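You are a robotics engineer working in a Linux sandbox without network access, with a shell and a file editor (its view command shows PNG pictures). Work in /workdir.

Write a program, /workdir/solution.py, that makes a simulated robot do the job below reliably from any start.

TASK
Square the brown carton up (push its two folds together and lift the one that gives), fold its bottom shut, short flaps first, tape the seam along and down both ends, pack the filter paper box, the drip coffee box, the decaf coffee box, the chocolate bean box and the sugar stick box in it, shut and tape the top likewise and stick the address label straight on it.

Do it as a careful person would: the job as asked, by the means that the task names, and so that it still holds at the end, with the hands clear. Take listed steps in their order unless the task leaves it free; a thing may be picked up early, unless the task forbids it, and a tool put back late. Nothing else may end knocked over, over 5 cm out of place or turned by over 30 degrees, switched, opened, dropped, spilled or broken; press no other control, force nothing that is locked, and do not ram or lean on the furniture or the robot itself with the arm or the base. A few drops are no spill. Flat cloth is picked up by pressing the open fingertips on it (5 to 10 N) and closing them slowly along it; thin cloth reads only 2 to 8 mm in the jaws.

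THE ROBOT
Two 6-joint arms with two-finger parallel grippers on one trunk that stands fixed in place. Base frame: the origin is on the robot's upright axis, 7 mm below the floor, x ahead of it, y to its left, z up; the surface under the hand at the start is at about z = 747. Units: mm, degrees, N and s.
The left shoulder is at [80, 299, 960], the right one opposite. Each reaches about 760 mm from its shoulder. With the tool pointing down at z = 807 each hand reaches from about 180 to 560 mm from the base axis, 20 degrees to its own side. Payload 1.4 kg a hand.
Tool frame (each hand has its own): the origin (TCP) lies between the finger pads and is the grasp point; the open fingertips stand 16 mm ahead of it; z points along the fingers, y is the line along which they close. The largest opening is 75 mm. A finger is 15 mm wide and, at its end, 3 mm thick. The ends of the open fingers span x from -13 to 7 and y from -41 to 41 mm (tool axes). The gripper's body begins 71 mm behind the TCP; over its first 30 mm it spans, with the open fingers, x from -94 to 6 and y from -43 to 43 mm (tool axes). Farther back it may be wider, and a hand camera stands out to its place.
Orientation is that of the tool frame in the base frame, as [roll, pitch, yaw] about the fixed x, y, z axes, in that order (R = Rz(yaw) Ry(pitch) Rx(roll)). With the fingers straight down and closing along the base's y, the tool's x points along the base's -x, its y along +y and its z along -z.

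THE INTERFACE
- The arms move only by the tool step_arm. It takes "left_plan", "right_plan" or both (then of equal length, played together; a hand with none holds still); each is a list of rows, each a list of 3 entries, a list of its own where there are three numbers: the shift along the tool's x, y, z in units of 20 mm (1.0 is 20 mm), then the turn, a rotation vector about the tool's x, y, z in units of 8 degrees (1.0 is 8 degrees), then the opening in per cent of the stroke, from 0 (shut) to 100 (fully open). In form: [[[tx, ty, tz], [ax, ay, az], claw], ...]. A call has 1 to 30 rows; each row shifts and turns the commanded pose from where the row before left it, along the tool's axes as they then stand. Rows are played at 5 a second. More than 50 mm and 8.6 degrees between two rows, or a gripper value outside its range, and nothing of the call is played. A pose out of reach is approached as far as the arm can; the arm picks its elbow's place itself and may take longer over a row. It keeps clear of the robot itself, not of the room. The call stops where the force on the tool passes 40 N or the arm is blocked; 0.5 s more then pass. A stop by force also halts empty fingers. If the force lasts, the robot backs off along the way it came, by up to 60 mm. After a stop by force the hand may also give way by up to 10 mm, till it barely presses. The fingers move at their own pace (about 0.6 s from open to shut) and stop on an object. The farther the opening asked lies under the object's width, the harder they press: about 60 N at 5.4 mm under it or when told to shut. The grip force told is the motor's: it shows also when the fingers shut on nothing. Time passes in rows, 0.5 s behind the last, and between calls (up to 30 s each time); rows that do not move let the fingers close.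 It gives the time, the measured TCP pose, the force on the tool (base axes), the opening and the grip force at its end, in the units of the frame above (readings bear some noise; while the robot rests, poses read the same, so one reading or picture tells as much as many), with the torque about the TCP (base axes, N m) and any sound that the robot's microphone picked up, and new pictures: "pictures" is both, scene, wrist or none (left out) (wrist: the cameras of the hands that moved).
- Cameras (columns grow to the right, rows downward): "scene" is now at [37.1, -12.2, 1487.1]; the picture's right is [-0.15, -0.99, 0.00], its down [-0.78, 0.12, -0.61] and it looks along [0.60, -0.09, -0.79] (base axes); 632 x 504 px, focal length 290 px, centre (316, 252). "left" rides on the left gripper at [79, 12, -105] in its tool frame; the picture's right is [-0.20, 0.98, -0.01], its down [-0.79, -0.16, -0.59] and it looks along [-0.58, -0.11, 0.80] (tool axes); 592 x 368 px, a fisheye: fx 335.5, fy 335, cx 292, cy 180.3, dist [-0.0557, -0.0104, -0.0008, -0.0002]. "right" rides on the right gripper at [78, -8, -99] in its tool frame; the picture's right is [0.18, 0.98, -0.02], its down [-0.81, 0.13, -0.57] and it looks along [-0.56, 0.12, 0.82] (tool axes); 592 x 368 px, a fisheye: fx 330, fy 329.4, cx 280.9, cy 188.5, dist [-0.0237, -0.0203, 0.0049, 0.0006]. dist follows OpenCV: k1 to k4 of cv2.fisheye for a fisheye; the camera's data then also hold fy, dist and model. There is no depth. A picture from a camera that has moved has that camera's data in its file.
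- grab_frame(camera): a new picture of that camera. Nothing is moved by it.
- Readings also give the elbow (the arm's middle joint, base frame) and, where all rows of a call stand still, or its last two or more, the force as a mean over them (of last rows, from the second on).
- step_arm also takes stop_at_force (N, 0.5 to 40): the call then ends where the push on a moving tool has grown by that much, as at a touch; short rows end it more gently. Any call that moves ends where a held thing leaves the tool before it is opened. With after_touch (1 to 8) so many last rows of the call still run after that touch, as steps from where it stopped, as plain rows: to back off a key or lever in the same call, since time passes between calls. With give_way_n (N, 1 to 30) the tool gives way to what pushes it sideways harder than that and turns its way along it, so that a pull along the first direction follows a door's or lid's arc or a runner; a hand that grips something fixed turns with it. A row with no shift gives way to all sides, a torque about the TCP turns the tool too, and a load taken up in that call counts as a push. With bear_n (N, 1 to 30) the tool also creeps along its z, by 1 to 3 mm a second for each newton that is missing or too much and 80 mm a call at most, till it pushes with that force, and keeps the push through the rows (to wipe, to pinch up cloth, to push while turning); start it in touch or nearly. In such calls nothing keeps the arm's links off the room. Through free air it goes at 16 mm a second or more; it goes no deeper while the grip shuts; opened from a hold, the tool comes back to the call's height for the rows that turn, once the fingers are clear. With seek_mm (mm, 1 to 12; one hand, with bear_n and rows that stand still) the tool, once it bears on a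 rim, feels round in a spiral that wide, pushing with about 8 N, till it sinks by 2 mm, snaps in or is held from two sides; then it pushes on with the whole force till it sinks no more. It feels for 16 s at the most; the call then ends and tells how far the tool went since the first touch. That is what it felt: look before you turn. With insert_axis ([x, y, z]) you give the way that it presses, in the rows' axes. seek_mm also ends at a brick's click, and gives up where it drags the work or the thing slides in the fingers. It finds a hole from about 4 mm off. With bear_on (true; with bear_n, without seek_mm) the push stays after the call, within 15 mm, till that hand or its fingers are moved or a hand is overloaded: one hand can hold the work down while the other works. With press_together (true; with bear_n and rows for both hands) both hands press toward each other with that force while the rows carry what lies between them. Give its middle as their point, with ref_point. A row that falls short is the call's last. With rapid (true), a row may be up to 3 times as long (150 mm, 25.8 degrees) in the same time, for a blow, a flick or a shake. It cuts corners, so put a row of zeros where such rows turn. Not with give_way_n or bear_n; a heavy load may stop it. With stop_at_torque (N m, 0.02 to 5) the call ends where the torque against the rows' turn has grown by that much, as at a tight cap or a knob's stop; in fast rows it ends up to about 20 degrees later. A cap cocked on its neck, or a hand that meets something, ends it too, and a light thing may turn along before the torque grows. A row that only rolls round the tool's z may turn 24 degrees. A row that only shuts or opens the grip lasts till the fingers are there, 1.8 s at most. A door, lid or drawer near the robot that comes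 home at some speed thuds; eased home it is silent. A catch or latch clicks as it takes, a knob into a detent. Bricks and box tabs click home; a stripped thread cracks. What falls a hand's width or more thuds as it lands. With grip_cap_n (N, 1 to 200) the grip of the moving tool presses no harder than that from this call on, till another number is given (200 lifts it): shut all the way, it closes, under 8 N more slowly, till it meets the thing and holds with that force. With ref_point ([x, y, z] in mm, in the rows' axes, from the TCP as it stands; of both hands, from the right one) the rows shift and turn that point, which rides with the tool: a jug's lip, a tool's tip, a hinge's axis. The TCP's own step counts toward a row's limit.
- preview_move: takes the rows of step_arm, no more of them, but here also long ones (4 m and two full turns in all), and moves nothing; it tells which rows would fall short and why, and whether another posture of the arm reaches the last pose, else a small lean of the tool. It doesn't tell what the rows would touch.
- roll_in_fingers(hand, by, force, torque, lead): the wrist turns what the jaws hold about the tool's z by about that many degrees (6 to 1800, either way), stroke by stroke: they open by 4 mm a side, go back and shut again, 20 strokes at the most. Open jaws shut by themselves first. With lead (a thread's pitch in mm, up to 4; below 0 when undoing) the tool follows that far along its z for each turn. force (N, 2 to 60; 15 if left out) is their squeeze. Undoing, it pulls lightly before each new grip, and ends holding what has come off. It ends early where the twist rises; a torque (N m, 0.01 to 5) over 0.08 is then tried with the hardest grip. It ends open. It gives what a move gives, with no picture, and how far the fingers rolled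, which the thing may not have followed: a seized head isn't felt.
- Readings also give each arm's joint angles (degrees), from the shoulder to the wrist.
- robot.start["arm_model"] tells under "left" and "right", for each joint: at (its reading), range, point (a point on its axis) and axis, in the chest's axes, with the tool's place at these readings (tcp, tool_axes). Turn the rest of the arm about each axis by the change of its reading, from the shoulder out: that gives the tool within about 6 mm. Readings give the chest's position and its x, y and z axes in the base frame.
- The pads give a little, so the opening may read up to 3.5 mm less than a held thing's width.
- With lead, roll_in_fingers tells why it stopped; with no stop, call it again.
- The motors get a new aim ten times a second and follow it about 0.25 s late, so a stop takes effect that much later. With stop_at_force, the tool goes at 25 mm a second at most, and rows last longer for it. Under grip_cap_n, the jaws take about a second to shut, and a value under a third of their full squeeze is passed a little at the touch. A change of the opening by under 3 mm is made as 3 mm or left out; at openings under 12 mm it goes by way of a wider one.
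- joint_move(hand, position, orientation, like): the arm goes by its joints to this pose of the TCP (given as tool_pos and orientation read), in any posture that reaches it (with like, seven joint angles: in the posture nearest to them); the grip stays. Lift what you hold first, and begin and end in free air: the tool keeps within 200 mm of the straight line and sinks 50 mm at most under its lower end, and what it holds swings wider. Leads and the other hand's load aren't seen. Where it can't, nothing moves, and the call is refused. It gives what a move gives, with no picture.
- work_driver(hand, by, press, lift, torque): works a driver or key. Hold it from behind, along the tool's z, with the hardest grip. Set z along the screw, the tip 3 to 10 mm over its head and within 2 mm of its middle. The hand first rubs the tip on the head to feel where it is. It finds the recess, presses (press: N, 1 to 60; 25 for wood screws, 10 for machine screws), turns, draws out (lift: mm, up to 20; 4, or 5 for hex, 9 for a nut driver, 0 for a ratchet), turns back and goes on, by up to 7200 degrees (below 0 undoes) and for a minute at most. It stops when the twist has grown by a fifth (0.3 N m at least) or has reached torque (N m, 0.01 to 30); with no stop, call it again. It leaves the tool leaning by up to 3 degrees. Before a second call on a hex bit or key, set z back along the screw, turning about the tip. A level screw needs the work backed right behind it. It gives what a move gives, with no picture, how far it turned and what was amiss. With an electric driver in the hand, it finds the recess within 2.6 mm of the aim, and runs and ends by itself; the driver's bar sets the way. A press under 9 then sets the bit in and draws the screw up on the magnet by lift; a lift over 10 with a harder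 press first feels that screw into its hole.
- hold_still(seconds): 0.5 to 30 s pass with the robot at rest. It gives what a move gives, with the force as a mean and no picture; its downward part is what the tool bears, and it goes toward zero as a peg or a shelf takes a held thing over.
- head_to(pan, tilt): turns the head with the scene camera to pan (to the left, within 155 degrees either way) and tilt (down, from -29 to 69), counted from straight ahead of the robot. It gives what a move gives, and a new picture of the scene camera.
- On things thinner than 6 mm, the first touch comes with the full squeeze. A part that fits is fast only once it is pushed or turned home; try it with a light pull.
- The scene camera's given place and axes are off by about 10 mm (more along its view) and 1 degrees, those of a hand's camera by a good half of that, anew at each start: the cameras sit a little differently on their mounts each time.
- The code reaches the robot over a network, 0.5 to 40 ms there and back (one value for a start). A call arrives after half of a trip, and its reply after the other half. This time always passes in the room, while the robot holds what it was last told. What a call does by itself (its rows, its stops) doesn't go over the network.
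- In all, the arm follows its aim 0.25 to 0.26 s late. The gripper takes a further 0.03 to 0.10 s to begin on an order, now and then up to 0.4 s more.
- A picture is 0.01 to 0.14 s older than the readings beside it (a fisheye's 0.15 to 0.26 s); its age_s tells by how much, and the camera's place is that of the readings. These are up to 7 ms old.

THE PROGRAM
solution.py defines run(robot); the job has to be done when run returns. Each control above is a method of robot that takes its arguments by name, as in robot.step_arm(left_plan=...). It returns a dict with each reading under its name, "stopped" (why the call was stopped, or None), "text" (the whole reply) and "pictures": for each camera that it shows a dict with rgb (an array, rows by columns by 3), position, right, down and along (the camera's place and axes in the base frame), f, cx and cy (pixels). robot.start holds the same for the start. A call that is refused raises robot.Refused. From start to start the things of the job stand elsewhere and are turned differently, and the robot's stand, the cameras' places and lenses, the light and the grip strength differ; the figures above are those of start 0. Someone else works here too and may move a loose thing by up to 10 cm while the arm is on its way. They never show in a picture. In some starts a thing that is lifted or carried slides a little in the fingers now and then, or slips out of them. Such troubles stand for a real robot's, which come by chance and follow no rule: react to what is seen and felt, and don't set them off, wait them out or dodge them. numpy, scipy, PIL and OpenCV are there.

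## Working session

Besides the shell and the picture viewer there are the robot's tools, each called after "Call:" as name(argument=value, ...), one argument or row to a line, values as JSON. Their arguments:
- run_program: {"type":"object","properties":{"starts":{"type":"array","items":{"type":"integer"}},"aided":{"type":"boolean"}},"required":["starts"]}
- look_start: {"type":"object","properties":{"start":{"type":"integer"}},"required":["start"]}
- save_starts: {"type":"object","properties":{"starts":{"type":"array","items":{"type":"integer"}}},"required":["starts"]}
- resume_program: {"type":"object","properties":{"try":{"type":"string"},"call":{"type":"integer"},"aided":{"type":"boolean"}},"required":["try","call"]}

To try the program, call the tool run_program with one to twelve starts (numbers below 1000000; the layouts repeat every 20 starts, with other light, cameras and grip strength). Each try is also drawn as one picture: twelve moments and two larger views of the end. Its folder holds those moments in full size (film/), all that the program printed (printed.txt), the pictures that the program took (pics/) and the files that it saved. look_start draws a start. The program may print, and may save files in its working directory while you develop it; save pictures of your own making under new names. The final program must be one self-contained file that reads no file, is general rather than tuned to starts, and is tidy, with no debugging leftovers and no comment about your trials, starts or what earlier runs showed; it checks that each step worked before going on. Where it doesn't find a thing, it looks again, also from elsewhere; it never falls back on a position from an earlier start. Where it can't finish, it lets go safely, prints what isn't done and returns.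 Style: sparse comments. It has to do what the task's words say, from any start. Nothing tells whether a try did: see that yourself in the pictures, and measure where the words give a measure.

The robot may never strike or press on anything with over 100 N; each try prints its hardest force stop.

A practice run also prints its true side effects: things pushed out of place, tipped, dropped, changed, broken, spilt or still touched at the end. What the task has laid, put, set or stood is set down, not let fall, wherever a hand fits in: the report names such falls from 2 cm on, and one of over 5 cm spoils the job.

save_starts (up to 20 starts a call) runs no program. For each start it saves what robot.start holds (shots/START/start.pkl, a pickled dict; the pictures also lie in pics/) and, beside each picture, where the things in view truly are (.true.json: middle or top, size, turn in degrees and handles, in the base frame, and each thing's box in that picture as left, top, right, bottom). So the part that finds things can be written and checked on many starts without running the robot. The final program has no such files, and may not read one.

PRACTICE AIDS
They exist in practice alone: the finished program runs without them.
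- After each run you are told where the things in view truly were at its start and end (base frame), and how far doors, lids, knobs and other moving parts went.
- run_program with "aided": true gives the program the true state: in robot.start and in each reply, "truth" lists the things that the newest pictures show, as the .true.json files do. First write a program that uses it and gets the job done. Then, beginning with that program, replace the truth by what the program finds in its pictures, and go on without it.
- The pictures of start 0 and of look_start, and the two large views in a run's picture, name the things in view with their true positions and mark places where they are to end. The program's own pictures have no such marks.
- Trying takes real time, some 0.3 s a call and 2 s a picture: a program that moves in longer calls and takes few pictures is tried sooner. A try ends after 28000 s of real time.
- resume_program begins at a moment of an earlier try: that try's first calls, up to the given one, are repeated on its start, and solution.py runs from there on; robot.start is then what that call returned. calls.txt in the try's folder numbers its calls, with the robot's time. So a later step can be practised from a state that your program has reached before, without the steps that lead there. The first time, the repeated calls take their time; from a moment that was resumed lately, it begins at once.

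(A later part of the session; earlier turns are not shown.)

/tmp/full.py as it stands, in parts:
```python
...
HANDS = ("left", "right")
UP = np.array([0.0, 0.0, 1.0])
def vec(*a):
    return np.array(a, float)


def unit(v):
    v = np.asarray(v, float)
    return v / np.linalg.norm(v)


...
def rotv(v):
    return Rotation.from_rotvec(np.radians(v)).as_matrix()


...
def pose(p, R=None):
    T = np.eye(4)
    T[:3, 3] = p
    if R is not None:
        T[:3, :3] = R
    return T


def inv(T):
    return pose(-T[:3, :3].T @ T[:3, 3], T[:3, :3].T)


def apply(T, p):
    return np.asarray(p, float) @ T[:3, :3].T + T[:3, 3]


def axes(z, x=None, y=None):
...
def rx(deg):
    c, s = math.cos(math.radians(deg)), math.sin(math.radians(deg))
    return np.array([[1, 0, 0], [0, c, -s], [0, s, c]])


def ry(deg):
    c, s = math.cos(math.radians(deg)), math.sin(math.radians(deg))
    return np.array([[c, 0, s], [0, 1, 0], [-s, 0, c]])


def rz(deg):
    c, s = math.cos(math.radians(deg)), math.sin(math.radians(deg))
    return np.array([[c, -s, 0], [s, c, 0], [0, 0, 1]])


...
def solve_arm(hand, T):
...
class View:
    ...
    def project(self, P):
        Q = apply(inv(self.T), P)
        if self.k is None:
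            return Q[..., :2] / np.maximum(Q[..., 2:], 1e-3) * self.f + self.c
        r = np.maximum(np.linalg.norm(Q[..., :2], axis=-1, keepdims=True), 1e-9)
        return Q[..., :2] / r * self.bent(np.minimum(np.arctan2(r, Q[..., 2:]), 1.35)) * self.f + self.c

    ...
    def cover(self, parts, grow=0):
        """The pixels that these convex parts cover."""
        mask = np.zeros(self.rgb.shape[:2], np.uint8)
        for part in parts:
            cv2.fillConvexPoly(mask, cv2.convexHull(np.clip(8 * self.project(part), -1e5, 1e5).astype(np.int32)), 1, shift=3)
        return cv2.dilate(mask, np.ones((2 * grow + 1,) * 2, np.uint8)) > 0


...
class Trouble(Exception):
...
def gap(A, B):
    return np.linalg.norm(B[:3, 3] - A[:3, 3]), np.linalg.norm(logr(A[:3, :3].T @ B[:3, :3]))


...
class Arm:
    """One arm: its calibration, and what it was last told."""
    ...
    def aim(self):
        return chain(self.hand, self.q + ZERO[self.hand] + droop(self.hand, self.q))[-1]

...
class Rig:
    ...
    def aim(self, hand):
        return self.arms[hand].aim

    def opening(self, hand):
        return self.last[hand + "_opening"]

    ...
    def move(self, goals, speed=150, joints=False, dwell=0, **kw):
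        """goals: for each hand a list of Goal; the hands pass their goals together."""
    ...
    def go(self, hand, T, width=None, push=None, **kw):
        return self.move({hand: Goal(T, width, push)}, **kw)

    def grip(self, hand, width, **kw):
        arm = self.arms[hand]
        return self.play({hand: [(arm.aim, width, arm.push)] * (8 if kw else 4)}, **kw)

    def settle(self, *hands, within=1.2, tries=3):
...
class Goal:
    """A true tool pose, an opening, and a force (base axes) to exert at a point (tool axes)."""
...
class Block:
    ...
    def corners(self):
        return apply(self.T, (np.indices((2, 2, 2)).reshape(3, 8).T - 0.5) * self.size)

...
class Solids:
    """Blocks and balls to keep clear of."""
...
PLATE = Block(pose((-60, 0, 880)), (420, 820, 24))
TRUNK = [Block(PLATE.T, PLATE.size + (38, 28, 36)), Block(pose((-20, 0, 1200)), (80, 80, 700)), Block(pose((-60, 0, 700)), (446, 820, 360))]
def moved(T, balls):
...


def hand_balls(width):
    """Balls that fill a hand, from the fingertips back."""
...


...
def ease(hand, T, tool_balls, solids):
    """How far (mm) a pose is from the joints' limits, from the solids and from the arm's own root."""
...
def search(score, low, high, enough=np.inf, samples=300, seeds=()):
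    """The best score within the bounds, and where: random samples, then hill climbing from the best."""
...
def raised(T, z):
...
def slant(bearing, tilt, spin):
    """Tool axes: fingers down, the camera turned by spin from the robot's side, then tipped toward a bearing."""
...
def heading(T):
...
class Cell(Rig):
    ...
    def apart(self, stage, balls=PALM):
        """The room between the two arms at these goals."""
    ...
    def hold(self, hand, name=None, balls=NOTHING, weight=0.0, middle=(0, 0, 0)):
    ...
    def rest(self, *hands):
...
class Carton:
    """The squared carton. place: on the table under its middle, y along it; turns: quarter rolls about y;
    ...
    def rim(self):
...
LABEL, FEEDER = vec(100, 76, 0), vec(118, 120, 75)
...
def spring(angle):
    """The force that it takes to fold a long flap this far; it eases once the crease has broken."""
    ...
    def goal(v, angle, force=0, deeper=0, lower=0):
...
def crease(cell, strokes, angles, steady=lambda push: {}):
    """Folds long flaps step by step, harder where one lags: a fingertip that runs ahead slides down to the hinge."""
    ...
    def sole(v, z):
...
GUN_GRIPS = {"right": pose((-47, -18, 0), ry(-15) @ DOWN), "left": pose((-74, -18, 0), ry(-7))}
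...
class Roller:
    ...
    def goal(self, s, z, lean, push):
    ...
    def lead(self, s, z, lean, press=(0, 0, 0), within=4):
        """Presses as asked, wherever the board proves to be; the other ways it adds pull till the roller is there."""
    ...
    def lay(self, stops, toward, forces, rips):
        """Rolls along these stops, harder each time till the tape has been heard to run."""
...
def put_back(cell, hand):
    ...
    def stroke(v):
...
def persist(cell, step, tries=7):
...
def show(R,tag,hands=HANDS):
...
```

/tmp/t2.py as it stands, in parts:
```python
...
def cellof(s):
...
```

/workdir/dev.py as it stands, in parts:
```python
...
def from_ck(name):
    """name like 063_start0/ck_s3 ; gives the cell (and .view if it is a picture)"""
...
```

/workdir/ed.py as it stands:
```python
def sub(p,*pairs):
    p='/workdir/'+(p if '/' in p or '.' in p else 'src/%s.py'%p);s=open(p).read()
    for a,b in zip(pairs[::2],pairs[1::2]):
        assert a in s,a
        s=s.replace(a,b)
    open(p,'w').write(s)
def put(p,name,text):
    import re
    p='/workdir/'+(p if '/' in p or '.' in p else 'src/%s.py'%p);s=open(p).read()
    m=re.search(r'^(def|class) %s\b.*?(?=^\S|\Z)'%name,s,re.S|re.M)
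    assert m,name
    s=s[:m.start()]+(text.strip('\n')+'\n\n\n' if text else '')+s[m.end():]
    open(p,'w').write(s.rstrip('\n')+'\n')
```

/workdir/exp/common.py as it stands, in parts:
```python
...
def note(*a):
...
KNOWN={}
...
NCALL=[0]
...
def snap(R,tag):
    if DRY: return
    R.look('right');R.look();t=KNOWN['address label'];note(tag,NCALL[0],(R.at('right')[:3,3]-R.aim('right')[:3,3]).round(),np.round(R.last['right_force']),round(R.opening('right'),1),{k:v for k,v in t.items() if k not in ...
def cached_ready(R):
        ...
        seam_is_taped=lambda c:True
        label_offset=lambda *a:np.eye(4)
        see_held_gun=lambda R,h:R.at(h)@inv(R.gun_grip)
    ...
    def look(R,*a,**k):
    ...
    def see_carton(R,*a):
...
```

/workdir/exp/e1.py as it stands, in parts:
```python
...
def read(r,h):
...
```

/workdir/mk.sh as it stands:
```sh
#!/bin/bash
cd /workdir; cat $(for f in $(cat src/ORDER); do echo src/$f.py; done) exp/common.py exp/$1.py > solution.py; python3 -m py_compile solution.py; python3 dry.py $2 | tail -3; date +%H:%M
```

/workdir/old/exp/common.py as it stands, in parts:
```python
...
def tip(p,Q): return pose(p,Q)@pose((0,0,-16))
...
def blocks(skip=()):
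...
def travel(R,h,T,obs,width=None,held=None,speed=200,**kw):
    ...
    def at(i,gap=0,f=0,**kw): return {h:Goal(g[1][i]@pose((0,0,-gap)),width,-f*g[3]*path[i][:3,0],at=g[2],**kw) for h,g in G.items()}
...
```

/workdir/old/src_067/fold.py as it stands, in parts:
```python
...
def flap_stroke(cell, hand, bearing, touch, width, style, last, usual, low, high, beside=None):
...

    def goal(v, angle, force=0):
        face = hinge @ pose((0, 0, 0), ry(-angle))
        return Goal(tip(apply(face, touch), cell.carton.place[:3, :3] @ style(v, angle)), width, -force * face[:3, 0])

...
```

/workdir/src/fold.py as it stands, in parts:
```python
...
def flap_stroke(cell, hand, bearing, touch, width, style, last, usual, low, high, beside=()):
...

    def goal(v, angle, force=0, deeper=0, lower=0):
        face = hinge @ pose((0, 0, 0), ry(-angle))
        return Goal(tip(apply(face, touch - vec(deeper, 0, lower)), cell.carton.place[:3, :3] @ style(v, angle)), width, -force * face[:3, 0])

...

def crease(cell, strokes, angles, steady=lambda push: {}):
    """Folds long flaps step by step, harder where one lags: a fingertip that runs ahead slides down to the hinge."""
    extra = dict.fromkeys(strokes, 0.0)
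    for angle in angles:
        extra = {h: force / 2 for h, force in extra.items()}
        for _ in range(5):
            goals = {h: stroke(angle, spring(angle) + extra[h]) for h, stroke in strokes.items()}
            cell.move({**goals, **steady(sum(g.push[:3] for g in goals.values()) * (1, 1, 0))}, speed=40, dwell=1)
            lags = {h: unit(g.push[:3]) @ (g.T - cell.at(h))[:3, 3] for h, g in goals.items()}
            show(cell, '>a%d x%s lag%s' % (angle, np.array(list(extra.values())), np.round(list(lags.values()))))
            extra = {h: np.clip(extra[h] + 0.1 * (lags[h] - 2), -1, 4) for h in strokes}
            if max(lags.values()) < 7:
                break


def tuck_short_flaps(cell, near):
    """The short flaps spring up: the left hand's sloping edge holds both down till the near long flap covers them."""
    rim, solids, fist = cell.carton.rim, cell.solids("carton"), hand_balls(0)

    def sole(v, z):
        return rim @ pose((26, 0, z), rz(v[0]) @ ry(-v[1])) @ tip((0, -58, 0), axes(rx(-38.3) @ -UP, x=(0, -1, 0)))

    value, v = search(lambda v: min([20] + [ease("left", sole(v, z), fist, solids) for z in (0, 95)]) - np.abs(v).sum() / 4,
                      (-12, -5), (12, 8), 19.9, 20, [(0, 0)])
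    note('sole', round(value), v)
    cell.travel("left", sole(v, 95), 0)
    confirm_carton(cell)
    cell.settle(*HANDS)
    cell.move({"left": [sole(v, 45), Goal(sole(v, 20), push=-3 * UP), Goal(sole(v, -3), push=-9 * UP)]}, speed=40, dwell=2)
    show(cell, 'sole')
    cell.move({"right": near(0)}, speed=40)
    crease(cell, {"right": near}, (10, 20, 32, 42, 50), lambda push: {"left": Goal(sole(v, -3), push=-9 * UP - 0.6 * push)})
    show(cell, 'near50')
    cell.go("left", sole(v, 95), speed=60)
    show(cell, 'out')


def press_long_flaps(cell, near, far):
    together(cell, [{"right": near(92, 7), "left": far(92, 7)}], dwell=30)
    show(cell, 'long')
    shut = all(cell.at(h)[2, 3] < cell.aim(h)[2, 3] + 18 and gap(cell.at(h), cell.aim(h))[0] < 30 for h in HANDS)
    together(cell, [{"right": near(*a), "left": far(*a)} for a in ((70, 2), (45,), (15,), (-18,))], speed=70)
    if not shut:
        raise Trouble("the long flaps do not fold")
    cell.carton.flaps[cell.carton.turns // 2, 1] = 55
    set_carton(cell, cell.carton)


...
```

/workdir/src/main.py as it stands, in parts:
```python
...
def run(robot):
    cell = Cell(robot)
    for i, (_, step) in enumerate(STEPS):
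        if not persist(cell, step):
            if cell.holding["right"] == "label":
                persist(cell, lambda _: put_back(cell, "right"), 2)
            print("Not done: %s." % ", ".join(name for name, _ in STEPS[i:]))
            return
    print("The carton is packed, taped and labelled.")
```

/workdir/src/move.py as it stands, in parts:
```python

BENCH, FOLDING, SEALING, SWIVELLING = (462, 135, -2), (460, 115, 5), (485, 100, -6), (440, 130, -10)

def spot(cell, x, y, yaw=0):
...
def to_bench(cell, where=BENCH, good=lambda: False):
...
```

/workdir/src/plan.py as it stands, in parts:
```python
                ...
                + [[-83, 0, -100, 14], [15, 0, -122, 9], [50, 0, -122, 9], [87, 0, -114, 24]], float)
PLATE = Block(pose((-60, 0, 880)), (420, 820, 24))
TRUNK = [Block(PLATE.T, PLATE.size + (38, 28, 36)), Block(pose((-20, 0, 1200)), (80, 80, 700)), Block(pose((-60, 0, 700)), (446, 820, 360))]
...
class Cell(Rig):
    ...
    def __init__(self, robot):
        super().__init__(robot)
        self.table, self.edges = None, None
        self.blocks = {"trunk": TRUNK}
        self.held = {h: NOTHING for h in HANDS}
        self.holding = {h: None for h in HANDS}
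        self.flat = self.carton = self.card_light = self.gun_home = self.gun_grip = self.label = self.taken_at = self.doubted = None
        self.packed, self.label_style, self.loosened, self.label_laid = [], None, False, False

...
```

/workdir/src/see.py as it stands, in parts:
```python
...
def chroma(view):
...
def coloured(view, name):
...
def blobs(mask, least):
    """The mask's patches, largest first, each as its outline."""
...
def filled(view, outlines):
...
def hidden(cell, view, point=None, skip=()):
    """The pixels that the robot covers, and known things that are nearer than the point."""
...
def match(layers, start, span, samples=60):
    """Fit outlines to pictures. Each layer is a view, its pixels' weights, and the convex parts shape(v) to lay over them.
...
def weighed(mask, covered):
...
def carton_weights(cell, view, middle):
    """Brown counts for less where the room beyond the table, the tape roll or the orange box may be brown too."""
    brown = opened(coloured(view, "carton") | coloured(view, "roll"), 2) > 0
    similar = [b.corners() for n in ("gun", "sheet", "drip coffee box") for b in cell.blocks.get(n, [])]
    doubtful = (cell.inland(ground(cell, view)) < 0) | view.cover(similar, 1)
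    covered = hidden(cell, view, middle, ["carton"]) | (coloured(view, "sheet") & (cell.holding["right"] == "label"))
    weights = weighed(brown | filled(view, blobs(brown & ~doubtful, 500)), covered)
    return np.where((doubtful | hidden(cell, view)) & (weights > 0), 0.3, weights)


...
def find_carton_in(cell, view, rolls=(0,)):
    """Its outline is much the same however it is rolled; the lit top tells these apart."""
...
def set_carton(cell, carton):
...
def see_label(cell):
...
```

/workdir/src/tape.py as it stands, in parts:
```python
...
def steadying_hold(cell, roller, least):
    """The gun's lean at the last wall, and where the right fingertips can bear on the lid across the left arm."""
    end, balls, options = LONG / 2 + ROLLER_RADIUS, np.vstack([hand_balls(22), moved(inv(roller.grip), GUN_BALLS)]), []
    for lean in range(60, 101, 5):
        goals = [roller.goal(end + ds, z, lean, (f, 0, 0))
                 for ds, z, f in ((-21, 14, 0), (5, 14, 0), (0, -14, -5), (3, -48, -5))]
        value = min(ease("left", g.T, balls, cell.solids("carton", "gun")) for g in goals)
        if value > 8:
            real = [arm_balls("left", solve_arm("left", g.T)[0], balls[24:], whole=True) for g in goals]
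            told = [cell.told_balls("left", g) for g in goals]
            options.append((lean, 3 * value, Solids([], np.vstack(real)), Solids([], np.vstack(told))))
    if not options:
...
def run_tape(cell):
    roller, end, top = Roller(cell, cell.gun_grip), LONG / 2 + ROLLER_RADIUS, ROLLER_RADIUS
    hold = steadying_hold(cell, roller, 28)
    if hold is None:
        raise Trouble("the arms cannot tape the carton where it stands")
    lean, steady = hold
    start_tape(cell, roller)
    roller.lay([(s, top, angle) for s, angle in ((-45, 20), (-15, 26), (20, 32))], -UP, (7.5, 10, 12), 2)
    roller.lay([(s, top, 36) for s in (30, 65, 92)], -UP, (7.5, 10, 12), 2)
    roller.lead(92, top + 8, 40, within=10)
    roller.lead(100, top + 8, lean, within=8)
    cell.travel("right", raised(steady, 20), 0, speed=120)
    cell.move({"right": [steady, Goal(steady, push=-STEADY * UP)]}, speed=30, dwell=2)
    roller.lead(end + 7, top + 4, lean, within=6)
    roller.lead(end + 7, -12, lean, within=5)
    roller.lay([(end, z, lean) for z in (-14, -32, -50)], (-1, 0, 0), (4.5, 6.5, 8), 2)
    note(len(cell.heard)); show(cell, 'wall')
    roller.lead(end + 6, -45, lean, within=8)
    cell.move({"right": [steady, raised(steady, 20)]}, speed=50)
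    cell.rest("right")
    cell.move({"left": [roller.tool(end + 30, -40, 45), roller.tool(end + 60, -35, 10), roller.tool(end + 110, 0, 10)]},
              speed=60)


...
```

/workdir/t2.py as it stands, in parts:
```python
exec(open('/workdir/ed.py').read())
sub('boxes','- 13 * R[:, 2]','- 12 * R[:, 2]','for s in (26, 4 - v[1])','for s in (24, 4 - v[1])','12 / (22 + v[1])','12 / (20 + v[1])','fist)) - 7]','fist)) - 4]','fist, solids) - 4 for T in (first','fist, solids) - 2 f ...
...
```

```bash
cd /workdir && cat > src/label.py <<'E'


# On the near flap and along the seam, as the instruction sheet shows.
LABEL_SPOT = pose((-24, 0, 0), rz(-90))
PINCH, END_FOR_END = pose((0, 0, 9)), pose((0, 0, 0), rz(180))


def label_grip(skew, flip):
    """The hand on the label's near edge, one finger above it and one below."""
    R = rz(skew) @ axes((1, 0, 0), x=(0, math.copysign(1, flip), 0))
    return pose((10 - LABEL[0] / 2, -30 * math.sin(math.radians(skew)), 0), R) @ inv(PINCH)


def bent(grip, bend, twist=0):
    """The same hold, with the label's edge bent up as the hand slopes."""
    pinch = grip @ PINCH
    return pose(pinch[:3, 3], rotv((twist, bend, 0)) @ pinch[:3, :3]) @ inv(PINCH)


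def peeling_way(label, skew, flip, bend, twist):
    marks = -31 * rz(skew)[:, 0], (0, 0, 0), (0, 0, bend / 9), (-3, 0, 25), (0, 0, 100)
    return [label @ pose(p) @ bent(label_grip(skew, flip), bend, twist) for p in marks]


def peeling_plan(cell):
    balls, solids = hand_balls(24)[8:], Solids(cell.solids("feeder").blocks + cell.blocks["feeder"][:1])

    def score(v):
        strain = np.abs(v - (0, 0, 15, 0)) @ (0.06, 0, 0.1, 0.15) + 3 * max(math.hypot(*v[2:]) - 40, 0)
        return min(12, *(ease("right", T, balls, solids) for T in peeling_way(cell.label, *v))) - strain

    seeds = [(skew, flip, 15, -skew / 4) for skew in (-55, -25, 0, 30, 60) for flip in (-1, 1)]
    return search(score, (-75, -1, 0, -25), (75, 1, 40, 25), 11.8, 200, seeds)


def hold_label(cell, hand, grip):
    cell.label_grip = grip
    cell.hold(hand, "label", moved(inv(grip), np.array([[0, 0, 0, 62]])))


def peel_label(cell):
    see_label(cell)
    value, v = peeling_plan(cell)
    note('label plan', round(value), v)
    way = peeling_way(cell.label, *v)
    cell.travel("right", way[0], 24)
    cell.settle("right")
    cell.move({"right": way[1:3]}, speed=30)
    cell.settle("right")
    cell.grip("right", 0, grip_cap_n=40)
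    cell.taken_at = way[2]
    hold_label(cell, "right", label_grip(*v[:2]))
    cell.move({"right": way[3:]}, speed=30)
    snap(cell, 'off')


def fit_label(cell, expected, pivot, span):
    """The label, shifted from where it is expected and turned about a point of it."""
    def posed(v):
        return expected @ pose(pivot + vec(*v[:2], 0), rz(v[2])) @ pose(-pivot)

    view = cell.look()
    weights = weighed(filled(view, blobs(coloured(view, "sheet"), 100)), hidden(cell, view))
    v, quality, _ = match([(view, weights, lambda v: [Block(posed(v), LABEL).corners()])], np.zeros(3), span)
    note('  held label', v, round(quality, 2))
    return posed(v) if quality > 0.6 else None


def show_label(cell, hand, place):
    """Holds the label up to the head, to see how it lies in the hand."""
    cell.travel(hand, place @ cell.label_grip, speed=120)
    cell.settle(hand)
    found = fit_label(cell, cell.at(hand) @ inv(cell.label_grip), (cell.label_grip @ PINCH)[:3, 3], (10, 10, 50))
    if found is None:
        cell.hold(hand)
        raise Trouble("the label is not seen in the %s hand" % hand)
    hold_label(cell, hand, inv(found) @ cell.at(hand))
    snap(cell, 'shown')
    return found


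def facing_head(point):
    return pose(point, axes(unit(EYE - point), x=(1, 0, 0)))


def meeting_ease(cell, label, flip):
    stage = {"right": Goal(label @ cell.label_grip), "left": Goal(label @ END_FOR_END @ label_grip(0, flip))}
    room = [ease(h, stage[h].T @ pose((0, 0, z)), hand_balls(44), cell.solids()) for h in HANDS for z in (0, -50)]
    return min(room) if min(room) < 0 else min(30, cell.apart(stage), *room)


def label_meeting(cell):
    """Where the right hand can offer the label, either side up, so that the left one gets at its far edge."""
    def place(v):
        return facing_head(v[:3] + cell.table * UP) @ pose((0, 0, 0), rotv((*v[3:5], 0)) @ rz(v[5]) @ rx(180 * (v[6] > 0)))

    value, v = search(lambda v: meeting_ease(cell, place(v), v[7]) - math.hypot(*v[3:5]) / 3,
                      (270, -60, 230, -20, -20, 30, -1, -1), (370, 60, 300, 20, 20, 150, 1, 1), 28)
    note('meeting', round(value), v.round(1))
    return place(v), v[7]


def pass_label(cell):
    """The right hand may have had to take it at a slant; the left one takes it square, as laying it straight needs."""
    for _ in range(3):
        place, flip = label_meeting(cell)
        label = show_label(cell, "right", place)
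        if meeting_ease(cell, label, flip) > 10:
            break
    T = label @ END_FOR_END @ label_grip(0, flip)
    cell.travel("left", T @ pose((0, 0, -50)), 44)
    cell.go("left", T, speed=40)
    cell.settle("left")
    snap(cell, 'offered')
    cell.grip("left", 0, grip_cap_n=40)
    cell.grip("right", 24)
    cell.hold("right")
    hold_label(cell, "left", label_grip(0, flip))
    cell.taken_at = laying_way(cell, cell.carton.rim @ LABEL_SPOT)[2]
    cell.go("right", pose(-20 * label[:3, 0]) @ cell.aim("right") @ pose((0, 0, -35)), speed=30)
    snap(cell, 'passed')
    cell.rest("right")


def laying_way(cell, target):
    """From above the lid down onto it, and the way off the label."""
    return [target @ pose(p) @ bent(cell.label_grip, 28) for p in ((18, 0, 68), (6, 0, 30), (0, 0, 5), (-35, 0, 12))]


def pinning_hand(cell, target, beside):
    """How the right hand stands to press on the label, clear of the left one."""
    balls, solids = hand_balls(0), cell.solids("carton")

    def score(v):
        stages = [{"right": Goal(tip(apply(target, (x, 0, z)), slant(*v)), push=-force * UP), "left": Goal(T)}
                  for T in beside for x, z, force in ((-15, 0, 9), (-15, 0, 0), (-15, 40, 0), (42, 40, 0))]
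        room = [min(cell.apart(s, balls), ease("right", s["right"].T, balls, solids)) for s in stages]
        return min(20, *room) - v[1] / 10

    value, v = search(score, (-30, 0, -180), (180, 45, 180), 19, 200)
    note('pin', round(value), v)
    return slant(*v)


def lay_label(cell):
    show_label(cell, "left", facing_head(apply(cell.carton.rim, (-80, 0, 120))) @ pose((0, 0, 0), rz(-85) @ ry(15)))
    target = see_carton(cell).rim @ LABEL_SPOT
    way = laying_way(cell, target)
    pinning = pinning_hand(cell, target, way[2:])

    def pin(x, z=0, force=0):
        return Goal(tip(apply(target, (x, 0, z)), pinning), 0, -force * UP)

    cell.go("left", way[0], speed=60, joints=True)
    cell.settle("left")
    snap(cell, 'over')
    cell.move({"left": way[1:3]}, speed=30)
    cell.settle("left", within=2)
    snap(cell, 'laid')
    cell.hold("left")
    cell.label_laid = True
    try:
        cell.travel("right", pin(30, 40).T, 0, grip_cap_n=200)
        cell.move({"right": [pin(x, *a) for x in (35, 12, -12) for a in ((12,), (0,), (0, 9), (0, 9), (0,), (12,))][:-2]}, speed=40, dwell=2)
        snap(cell, 'pinned')
    finally:
        cell.grip("left", 12, grip_cap_n=200)
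        cell.go("left", way[3], speed=20)
    snap(cell, 'away')
    cell.move({"right": [pin(-12), pin(-12, 12), pin(30, 40)]}, speed=40)
    cell.rest()


def label_on_lid(cell):
    found = fit_label(cell, see_carton(cell).rim @ LABEL_SPOT, np.zeros(3), (25, 25, 25))
    if found is None:
        raise Trouble("the label is not seen on the carton")
    return found


def rub_label(cell):
    label = label_on_lid(cell)

    def dab(x, z=0, force=0):
        return Goal(label @ tip((x, 0, z), slant(80, 12, 0)), 44, -force * UP)

    cell.travel("left", dab(0, 20).T, 44)
    cell.move({"left": [dab(x, *a) for x in (0, 20, 39, -20, -39) for a in ((12,), (0,), (0, 9), (0, 9), (0,), (12,))]}, speed=50)
    cell.rest()
    snap(cell, 'done')


def stick_label(cell):
    if not cell.label_laid:
        if not any(cell.holding.values()):
            to_bench(cell, SEALING, lambda: np.all(np.less(gap(cell.carton.place, spot(cell, *SEALING)), (45, 12))))
            peel_label(cell)
        if cell.holding["right"]:
            pass_label(cell)
        lay_label(cell)
    rub_label(cell)
    if abs(heading(inv(label_on_lid(cell)) @ cell.carton.rim @ LABEL_SPOT)) > 8:
        raise Trouble("the label does not lie straight on the carton")
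E
python3 - <<'E'
exec(open('/workdir/ed.py').read())
sub('plan','''self.flat = self.carton = self.card_light = self.gun_home = self.gun_grip = self.label = self.taken_at = self.doubted = None
        self.packed, self.label_style, self.loosened, self.label_laid = [], None, False, False''','''self.flat = self.carton = self.card_light = self.gun_home = self.label = None
        self.gun_grip = self.label_grip = self.taken_at = self.doubted = None
        self.packed, self.loosened, self.label_laid = [], False, False''',
'PLATE = Block(pose((-60, 0, 880)), (420, 820, 24))','EYE, PLATE = vec(40, 0, 1485), Block(pose((-60, 0, 880)), (420, 820, 24))')
sub('see','''(cell.holding["right"] == "label")''','''("label" in cell.holding.values())''')
sub('main','''            if cell.holding["right"] == "label":
                persist(cell, lambda _: put_back(cell, "right"), 2)
''','''            persist(cell, lambda _: [put_back(cell, h) for h in HANDS if cell.holding[h] == "label"], 2)
''')
sub('exp/common.py',"label_offset=lambda *a:np.eye(4)","fit_label=lambda c,e,*a:e",
'''R.look('right');R.look();t=KNOWN['address label'];note(tag,NCALL[0],(R.at('right')[:3,3]-R.aim('right')[:3,3]).round(),np.round(R.last['right_force']),round(R.opening('right'),1),{k:v for k,v in t.items() if k not in('name','box','size')})''',
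'''h='right' if tag=='off' else 'left';R.look(h);R.look();t=KNOWN['address label'];note(tag,NCALL[0],(R.at(h)[:3,3]-R.aim(h)[:3,3]).round(),np.round(R.last[h+'_force']),round(R.opening(h),1),np.round(t['centre']),'y',t['yaw'],'t',t['tilt'])''')
E
cat > /tmp/a2.py <<'E'
exec(open('/tmp/t2.py').read().split('for s in (0,1')[0])
for s in range(20):
    c=cellof(s);set_carton(c,Carton(spot(c,*SEALING),3,[[90,90],[90,90]]))
    c.arms={h:Arm.__new__(Arm) for h in HANDS}
    for h in HANDS: c.arms[h].hand=h;c.arms[h].load=(0,np.zeros(3))
    val,v=peeling_plan(c);print(s,round(val),v.round(),end=' ');c.label_grip=label_grip(*v[:2]);label_meeting(c)
E
time python3 /tmp/a2.py; cat mk.sh dry.py dryall.sh
```

```text
0 10 [ 1.  0. 36.  0.] meeting 15 [301.1   0.4 279.   -0.1   4.1  89.7   0.9  -0.8]
1 8 [46.  0. 20. -4.] meeting 15 [270.   -0.1 249.1   0.7 -20.   66.3  -0.6  -0.6]
2 11 [ 9.  0. 15.  0.] meeting 23 [313.7  43.4 292.2   0.3 -15.3  85.5  -0.2  -0.2]
3 12 [ 0.  1. 15.  0.] meeting 12 [287.6  11.9 272.7  -0.4  -0.1  92.9  -0.8  -0.9]
4 -7 [ 65.   1.  14. -21.] meeting -1 [272.6  -2.  230.3  -4.2 -20.   57.2  -0.8   0.5]
5 11 [-8. -1. 23. -0.] meeting 22 [272.5  13.3 289.1   1.9 -10.5 100.2   0.2   0. ]
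6 2 [-54.  -1.  33.  23.] meeting 5 [342.5 -28.1 300.    3.7  20.  125.6  -0.3  -0.7]
7 10 [-29.  -0.  15.   0.] meeting 0 [358.1  52.5 300.   -5.   20.  109.5  -0.    0.7]
8 8 [-29.  -0.  37.  -0.] meeting 20 [355.3  32.3 278.7   1.  -20.   81.3   0.7   0.4]
9 12 [ 1.  0. 15.  1.] meeting 19 [270.  -13.8 256.3   0.   -0.1  85.4  -0.6  -0.7]
10 11 [10.  0. 15. -0.] meeting 25 [304.4  36.3 298.3  -1.7  13.1 108.8   0.8   0. ]
11 12 [ 0.  0. 19. -0.] meeting 22 [321.   -2.7 293.5  -0.7  14.7  89.4   0.1  -0.7]
12 9 [45.  0. 17. -0.] meeting 6 [353.3  18.2 230.    2.5 -20.   66.8  -0.   -0.4]
13 10 [33.  1. 15. -2.] meeting 24 [359.7 -39.6 243.5  -2.  -17.2  66.   -0.8  -1. ]
14 11 [21.  1. 15.  0.] meeting 14 [367.8  20.3 286.2  -1.2  20.  111.6   0.9   0.8]
15 10 [28.  1. 15.  0.] meeting 22 [345.2 -49.3 244.6  -1.1 -20.   66.7  -0.3  -1. ]
16 12 [ 0. -1. 15.  0.] meeting 16 [288.6  20.1 293.6   0.9   0.6  93.2   0.1   0.3]
17 11 [-2. -0. 29. -0.] meeting 19 [270.6  38.7 284.6  -0.1   1.9 102.3  -0.8  -0.8]
18 8 [45.  0. 19. -3.] meeting 25 [270.2  28.2 254.8   1.2 -15.4  74.4  -0.3  -0. ]
19 12 [ 0.  1. 15.  0.] meeting 15 [270.6  29.  283.7   0.5   2.1  97.7   0.2   0.3]
#!/bin/bash
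cd /workdir; cat $(for f in $(cat src/ORDER); do echo src/$f.py; done) exp/common.py exp/$1.py > solution.py; python3 -m py_compile solution.py; python3 dry.py $2 | tail -3; date +%H:%M
import sys,os,pickle,json,runpy,traceback,numpy as np
from scipy.spatial.transform import Rotation as Ro
n=int(sys.argv[1]) if len(sys.argv)>1 else 0
os.makedirs(f'/tmp/dry_start{n}',exist_ok=True);os.chdir(f'/tmp/dry_start{n}');os.environ['DRY']='1'
class Dry:
    class Refused(Exception): pass
    def __init__(s):
        s.start=pickle.load(open(f'/workdir/shots/{n%20}/start.pkl','rb'));s.start['stopped']=None
        s.r=dict(s.start,text='');s.dry=True
    def put(s,h,p,R): s.r[h+'_tool_pos']=p;s.r[h+'_orientation']=R.as_euler('xyz',degrees=True)
    def step_arm(s,**kw):
        for h in ('left','right'):
            if h+'_plan' in kw:
                p=np.array(s.r[h+'_tool_pos'],float);R=Ro.from_euler('xyz',s.r[h+'_orientation'],degrees=True)
                for t,a,w in kw[h+'_plan']:
                    p=p+R.apply(np.array(t)*20);R=R*Ro.from_rotvec(np.array(a)*8,degrees=True)
                s.put(h,p,R);s.r[h+'_opening']=w*0.75;k=len(kw[h+'_plan'])
        s.r['time_s']+=0.5+k/5
        return dict(s.r)
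    def __getattr__(s,name): return lambda **kw: dict(s.r)
try: runpy.run_path(os.environ.get('SOL','/workdir/solution.py'))['run'](Dry());print('dry ok')
except Exception: print(''.join(traceback.format_exc().splitlines(True)[-9:])[-1200:])
os.system('grep -v -e "t=" -e "^(" log.txt | tail -12 | cut -c1-200; tail -1 log.txt | cut -c1-60')
#!/bin/bash
cd /workdir; cat $(for f in $(cat src/ORDER); do echo src/$f.py; done) exp/common.py exp/full.py > /tmp/full.py
echo ${@:-$(seq 0 19)} | tr ' ' '\n' | OMP_NUM_THREADS=1 OPENBLAS_NUM_THREADS=1 SOL=/tmp/full.py xargs -P2 -I{} sh -c 'python3 dry.py $((1000+{})) > /tmp/dryout{}.txt 2>&1'
real	0m44.080s
user	0m44.185s
sys	0m0.038s
```

```bash
cd /workdir && cat > /tmp/a2.py <<'E'
exec(open('/tmp/t2.py').read().split('for s in (0,1')[0])
c=cellof(3);set_carton(c,Carton(spot(c,*SEALING),3,[[90,90],[90,90]]))
c.arms={h:Arm.__new__(Arm) for h in HANDS}
for h in HANDS: c.arms[h].hand=h;c.arms[h].load=(0,np.zeros(3))
for skew,flip in ((0,1),(0,-1),(65,1),(45,1),(-54,-1),(-29,-1),(-95,-1)):
  c.label_grip=label_grip(skew,flip);out=[]
  for face in (0,1):
    for fl in (-1,1):
      def place(v): return facing_head(v[:3] + c.table * UP) @ pose((0, 0, 0), rotv((*v[3:5], 0)) @ rz(v[5]) @ rx(180 * face))
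      val,v=search(lambda v: meeting_ease(c, place(v), fl) - max(math.hypot(*v[3:5])-15,0) / 2,(250, -120, 220, -35, -35, 10), (400, 120, 380, 35, 35, 170), 29)
      out.append((val,face,fl,v,place(v)))
  val,face,fl,v,P=max(out,key=lambda o:o[0])
  print(skew,flip,[round(o[0]) for o in out],face,fl,v.round(),round(c.apart({'right':Goal(P@c.label_grip),'left':Goal(P@END_FOR_END@label_grip(0,fl))})))
for fl in (-1,1):
  c.label_grip=label_grip(0,fl)
  print([round(ease('left',T,hand_balls(12),c.solids('carton'))) for T in [facing_head(apply(c.carton.rim, (-80, 0, 120))) @ pose((0, 0, 0), rz(-85) @ ry(15))@c.label_grip]+laying_way(c,c.carton.rim@LABEL_SPOT)])
E
time python3 /tmp/a2.py
```

```text
0 1 [19, 19, 21, 17] 1 -1 [258. -17. 376.  -0.  26.  87.] 215
0 -1 [17, 21, 19, 19] 0 1 [258. -17. 376.  -0.  26.  87.] 215
65 1 [22, 11, 27, 29] 1 1 [306.  95. 378. -10.  15. 127.] 116
45 1 [27, 15, 29, 30] 1 1 [340.  25. 380.  -4.  15. 119.] 157
-54 -1 [29, 27, 15, 26] 0 -1 [324.  81. 380.  -9.  14. 126.] 138
-29 -1 [29, 29, 11, 24] 0 1 [334.  80. 377.  -5.  15. 114.] 166
-95 -1 [25, 27, 2, 3] 0 1 [275. -67. 366.   1.  22. 133.] 32
[66, 36, 44, 50, 13]
[-157, -156, -152, -151, -141]
real	0m31.343s
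user	0m31.493s
sys	0m0.024s
```

```bash
cd /workdir && python3 - <<'E'
exec(open('/workdir/ed.py').read())
put('label','meeting_ease','''def meeting_ease(cell, label):
    stage = {"right": Goal(label @ cell.label_grip), "left": Goal(label @ END_FOR_END @ label_grip())}
    room = [ease(h, stage[h].T @ pose((0, 0, z)), hand_balls(44), cell.solids()) for h in HANDS for z in (0, -45)]
    return min(room) if min(room) < 0 else min(25, cell.apart(stage), *room)
''')
put('label','label_meeting','''def label_meeting(cell):
    """Where the right hand can offer the label, either side up, so that the left one gets at its far edge."""
    over = 180 * (cell.label_grip[2, 1] > 0)

    def place(v):
        return facing_head(v[:3] + cell.table * UP) @ pose((0, 0, 0), rotv((*v[3:5], 0)) @ rz(v[5]) @ rx(over))

    value, v = search(lambda v: meeting_ease(cell, place(v)) - max(math.hypot(*v[3:5]) - 15, 0) / 2,
                      (250, -100, 240, -30, -30, 30), (330, 100, 370, 30, 30, 160), 24)
    note('meeting', round(value), v.round())
    return place(v)
''')
sub('label','def label_grip(skew, flip):','def label_grip(skew=0, flip=-1):',
'''        place, flip = label_meeting(cell)
        label = show_label(cell, "right", place)
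        if meeting_ease(cell, label, flip) > 10:''','''        label = show_label(cell, "right", label_meeting(cell))
        if meeting_ease(cell, label) > 8:''','label_grip(0, flip)','label_grip()','T @ pose((0, 0, -50)), 44','T @ pose((0, 0, -45)), 44',
'''    weights = weighed(filled(view, blobs(coloured(view, "sheet"), 100)), hidden(cell, view))
''','''    weights = weighed(filled(view, blobs(coloured(view, "sheet"), 100)), hidden(cell, view))
    weights[view.cover([b.corners() for b in cell.blocks.get("sheet", [])], 1)] = 0
''')
sub('move',', SEALING, SWIVELLING = (462, 135, -2), (460, 115, 5), (485, 100, -6), (440, 130, -10)',', SEALING = (462, 135, -2), (460, 115, 5), (485, 100, -6)')
# crease
put('fold','crease','''def crease(cell, strokes, angles, steady=lambda push: {}):
    """Folds long flaps step by step, pushing harder where a fingertip lags, lest it slide down to the hinge."""
    extra, hinge = {h: np.zeros(3) for h in strokes}, cell.carton.place[:3, 1]
    for angle in angles:
        extra = {h: 0.7 * force for h, force in extra.items()}
        for _ in range(5):
            goals = {h: stroke(angle, spring(angle)) for h, stroke in strokes.items()}
            goals = {h: Goal(g.T, g.width, g.push[:3] + extra[h]) for h, g in goals.items()}
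            cell.move({**goals, **steady(sum(g.push[:3] for g in goals.values()) * (1, 1, 0))}, speed=40, dwell=1)
            lags = {h: np.cross(hinge, np.cross((g.T - cell.at(h))[:3, 3], hinge)) for h, g in goals.items()}
            show(cell, '>a%d x%s lag[]' % (angle, np.ravel([e[::2] for e in extra.values()])))
            extra = {h: np.clip(extra[h] + 0.12 * (lags[h] - np.clip(lags[h], -3, 3)), -4, 4) for h in strokes}
            if max(map(np.linalg.norm, lags.values())) < 8:
                break
''')
sub('fold','''gap(cell.at(h), cell.aim(h))[0] < 30 for h in HANDS)''','''gap(cell.at(h), cell.aim(h))[0] < 21 for h in HANDS)''',
'''cell.at(h)[2, 3] < cell.aim(h)[2, 3] + 18 and ''','',
'''rim @ pose((26, 0, z), rz(v[0])''','''rim @ pose((np.interp(z, (-3, 20), (25, 12)), 0, z), rz(v[0])''',
'''    show(cell, 'sole')
''','''    show(cell, 'sole')
    if cell.at("left")[2, 3] > cell.aim("left")[2, 3] + 12:
        cell.move({"left": [sole(v, 45), sole(v, 95)]}, speed=30)
        raise Trouble("the short flaps do not go down")
''')
sub('fold','''    def goal(v, angle, force=0, deeper=0, lower=0):''','''    def goal(v, angle, force=0):''','touch - vec(deeper, 0, lower)','touch')
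# tape
sub('tape','range(60, 101, 5)','range(60, 96, 5)',
'''    roller.lead(92, top + 8, 40, within=10)
''','''    lid = min(roller.found[2], 0)
    roller.lead(92, top + 8, 40, within=10)
''','''    roller.lead(end + 7, -12, lean, within=5)
    roller.lay([(end, z, lean) for z in (-14, -32, -50)]''','''    roller.lead(end + 7, lid - 19, lean, within=5)
    roller.lay([(end, z, lean) for z in (lid - 18, lid - 32, -50)]''')
E
grep -hE '^> (-126|126) ' runs/078_start{4,6,12}/log.txt | awk '{printf "%s:%s r%s | ", $3, $6, $NF} /^> 126 -50/{print ""}' | cut -c1-330
```

```text
-48:1 r1 | -30:2 r2 | -14:1 r3 | 20:5 r3 | -14:-4 r13 | -14:-3 r13 | -32:4 r14 | -50:4 r15 | 
-48:1 r1 | -48:2 r1 | -30:3 r2 | -14:2 r3 | 20:3 r3 | -14:0 r13 | -14:-2 r13 | -32:4 r14 | -50:6 r15 | 
-48:3 r1 | -48:3 r1 | -30:-1 r2 | -14:2 r3 | 20:9 r3 | 20:5 r3 | -14:-7 r12 | -14:-4 r12 | -32:4 r13 | -50:1 r14 | 
-48:-1 r1 | -48:1 r1 | -30:6 r2 | -14:6 r3 | 20:8 r3 | 20:6 r3 | -14:-3 r12 | -14:-2 r12 | -32:7 r13 | -50:3 r14 | 
-48:-1 r1 | -48:-1 r1 | -30:0 r2 | -14:0 r3 | 20:4 r3 | -14:-11 r12 | -14:-2 r13 | -32:7 r14 | -50:7 r14 | 
-50:6 r14 | 
-48:1 r1 | -48:1 r1 | -30:-6 r2 | -14:-4 r2 | 20:-1 r2 | -14:-5 r11 | -14:-3 r11 | -32:6 r12 | -50:6 r13 | 
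```

```bash
cd /workdir && cat > /tmp/a3.py <<'E'
exec(open('/workdir/dev.py').read());from_ck('');vnote=lambda *a:None
import re
ims=[]
for s in (1,3,4,5,6,8,9,12,18):
  L=open(f'runs/078_start{s}/log.txt').read()
  for st in (6,10):
    m=re.search(r'carton@(\d+)[^\n]*\nSTEP %d '%st,L)
    if not m: continue
    c=from_ck(f'078_start{s}/ck_v{m[1]}');view=c.view;rim=find_carton_in(c,view).rim
    at = view.project(apply(rim, np.array([[(x, y, 0) for y in range(-108, 109, 6)] for x in (0, -50, 50)])))
    d = cv2.remap(np.abs(chroma(view)[0] - view.white[0]).astype(np.float32), at.astype(np.float32), None, cv2.INTER_LINEAR)
    r=d[0]/np.median(d[1:]);print(s,st,r[:2].round(1),r[2:-2].min().round(1),r[-2:].round(1),end=' | ')
E
python3 /tmp/a3.py; python3 - <<'E'
from PIL import Image
import glob
print(sorted(glob.glob('/workdir/runs/078_start12/film/*'))[-3:],glob.glob('/workdir/runs/078_start12/*.png'))
E
```

```text
1 6 [1.6 2.8] 3.0 [3.3 3.2] | 1 10 [1.7 2.7] 2.8 [3.1 2.9] | 3 6 [2.1 2.8] 2.8 [2.9 2.9] | 3 10 [1.7 2.6] 2.8 [3.  2.8] | 4 6 [2.1 2.9] 2.8 [3.  2.8] | 4 10 [1.9 2.7] 2.8 [2.9 2.8] | 5 6 [2.  2.9] 2.9 [3.  2.9] | 6 6 [2.2 2.8] 2.7 [2.9 2.9] | 6 10 [2.  2.7] 2.7 [2.9 2.8] | 8 6 [2.6 2.8] 2.8 [2.9 2.9] | 8 10 [1.7 2.8] 2.7 [2.9 2.8] | 9 6 [1.5 2.5] 2.5 [2.7 2.6] | 9 10 [1.5 2.4] 2.5 [2.6 2.5] | 12 6 [2.2 3.1] 3.0 [3.2 2.9] | 12 10 [1.8 2.7] 3.0 [3.  2.7] | 18 6 [1.9 2.5] 2.5 [2.7 2.6] | 18 10 [1.7 2.6] 2.4 [2.5 2.5] | ['/workdir/runs/078_start12/film/09_1583s.png', '/workdir/runs/078_start12/film/10_1606s.png', '/workdir/runs/078_start12/film/11_1609s.png'] ['/workdir/runs/078_start12/film.png']
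```

```bash
cd /workdir && cat > /tmp/a4.py <<'E'
exec(open('/tmp/t2.py').read().split('for s in (0,1')[0])
c=cellof(19)
for tb,pl,t in ((755,(466,132,3),1),(755,(455,140,-5),1),(728,(492,100,-3),3),(728,(478,108,-9),3)):
  c.table=tb;c.carton=Carton(spot(c,*pl),t)
  for tilt,lean in ((50,0),(50,6),(50,12)):
    print(tb,tilt,lean,end=': ')
    for y,z in ((-40,70),(-40,40),(-40,3),(-110,45)):
      q,m=solve_arm('right',c.carton.rim @ tip((0, y, z), ry(-lean)@axes(rx(tilt) @ -UP, x=(0, -1, 0))));print(round(m),end=' ')
      if z==70: print(q.round(),end=' ')
    print()
for s in range(20):
  c=cellof(s);T=c.gun_home@GUN_GRIPS['right']
  print(s,T[:2,3].round(),round(heading(c.gun_home)),[round(ease('right',raised(c.gun_home@pose((dx,0,0))@GUN_GRIPS['right'],z),hand_balls(45),Solids(TRUNK))) for dx,z in ((0,0),(0,40),(0,100),(-10,40))],end=' | ')
E
python3 /tmp/a4.py
```

```text
755 50 0: -4 [ 33.  61.  14.  75.  48. -48.] 3 10 12 
755 50 6: 5 [ 34.  47.  40.  58.  51. -49.] 12 20 21 
755 50 12: 14 [ 35.  40.  54.  47.  54. -50.] 21 29 31 
755 50 0: 10 [ 36.  43.  48.  51.  55. -36.] 17 25 32 
755 50 6: 17 [ 37.  37.  58.  43.  58. -38.] 24 33 40 
755 50 12: 25 [ 39.  33.  66.  36.  62. -40.] 32 40 49 
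728 50 0: 21 [ 30.  47.  63.  37.  50. -45.] 26 30 38 
728 50 6: 30 [ 31.  42.  72.  29.  53. -46.] 35 39 45 
728 50 12: 39 [ 32.  39.  80.  21.  56. -48.] 44 48 48 
728 50 0: 34 [ 32.  40.  75.  26.  55. -36.] 39 44 47 
728 50 6: 42 [ 34.  37.  82.  20.  59. -38.] 47 51 51 
728 50 12: 50 [ 35.  34.  88.  13.  63. -40.] 55 59 54 
0 [ 426. -307.] 7 [120, 120, 130, 110] | 1 [ 388. -255.] 3 [82, 82, 92, 72] | 2 [ 488. -289.] -4 [103, 110, 117, 112] | 3 [ 421. -201.] -5 [114, 115, 121, 105] | 4 [ 420. -161.] -11 [111, 115, 120, 106] | 5 [ 441. -366.] -12 [114, 120, 127, 122] | 6 [ 350. -293.] -11 [45, 45, 62, 35] | 7 [ 508. -141.] -25 [83, 89, 66, 93] | 8 [ 418. -225.] -16 [116, 116, 122, 106] | 9 [ 427. -226.] -4 [118, 121, 130, 111] | 10 [ 304. -313.] -2 [-2, -2, 20, -12] | 11 [ 451. -312.] 3 [117, 123, 128, 125] | 12 [ 336. -301.] -15 [34, 34, 52, 24] | 13 [ 428. -217.] 15 [112, 119, 126, 115] | 14 [ 513. -246.] 9 [96, 102, 107, 105] | 15 [ 481. -259.] 8 [106, 112, 119, 115] | 16 [ 445. -270.] -7 [113, 120, 126, 122] | 17 [ 440. -205.] 23 [116, 121, 127, 123] | 18 [ 311. -297.] 20 [11, 11, 30, 2] | 19 [ 479. -328.] 36 [103, 109, 98, 111] | 
```

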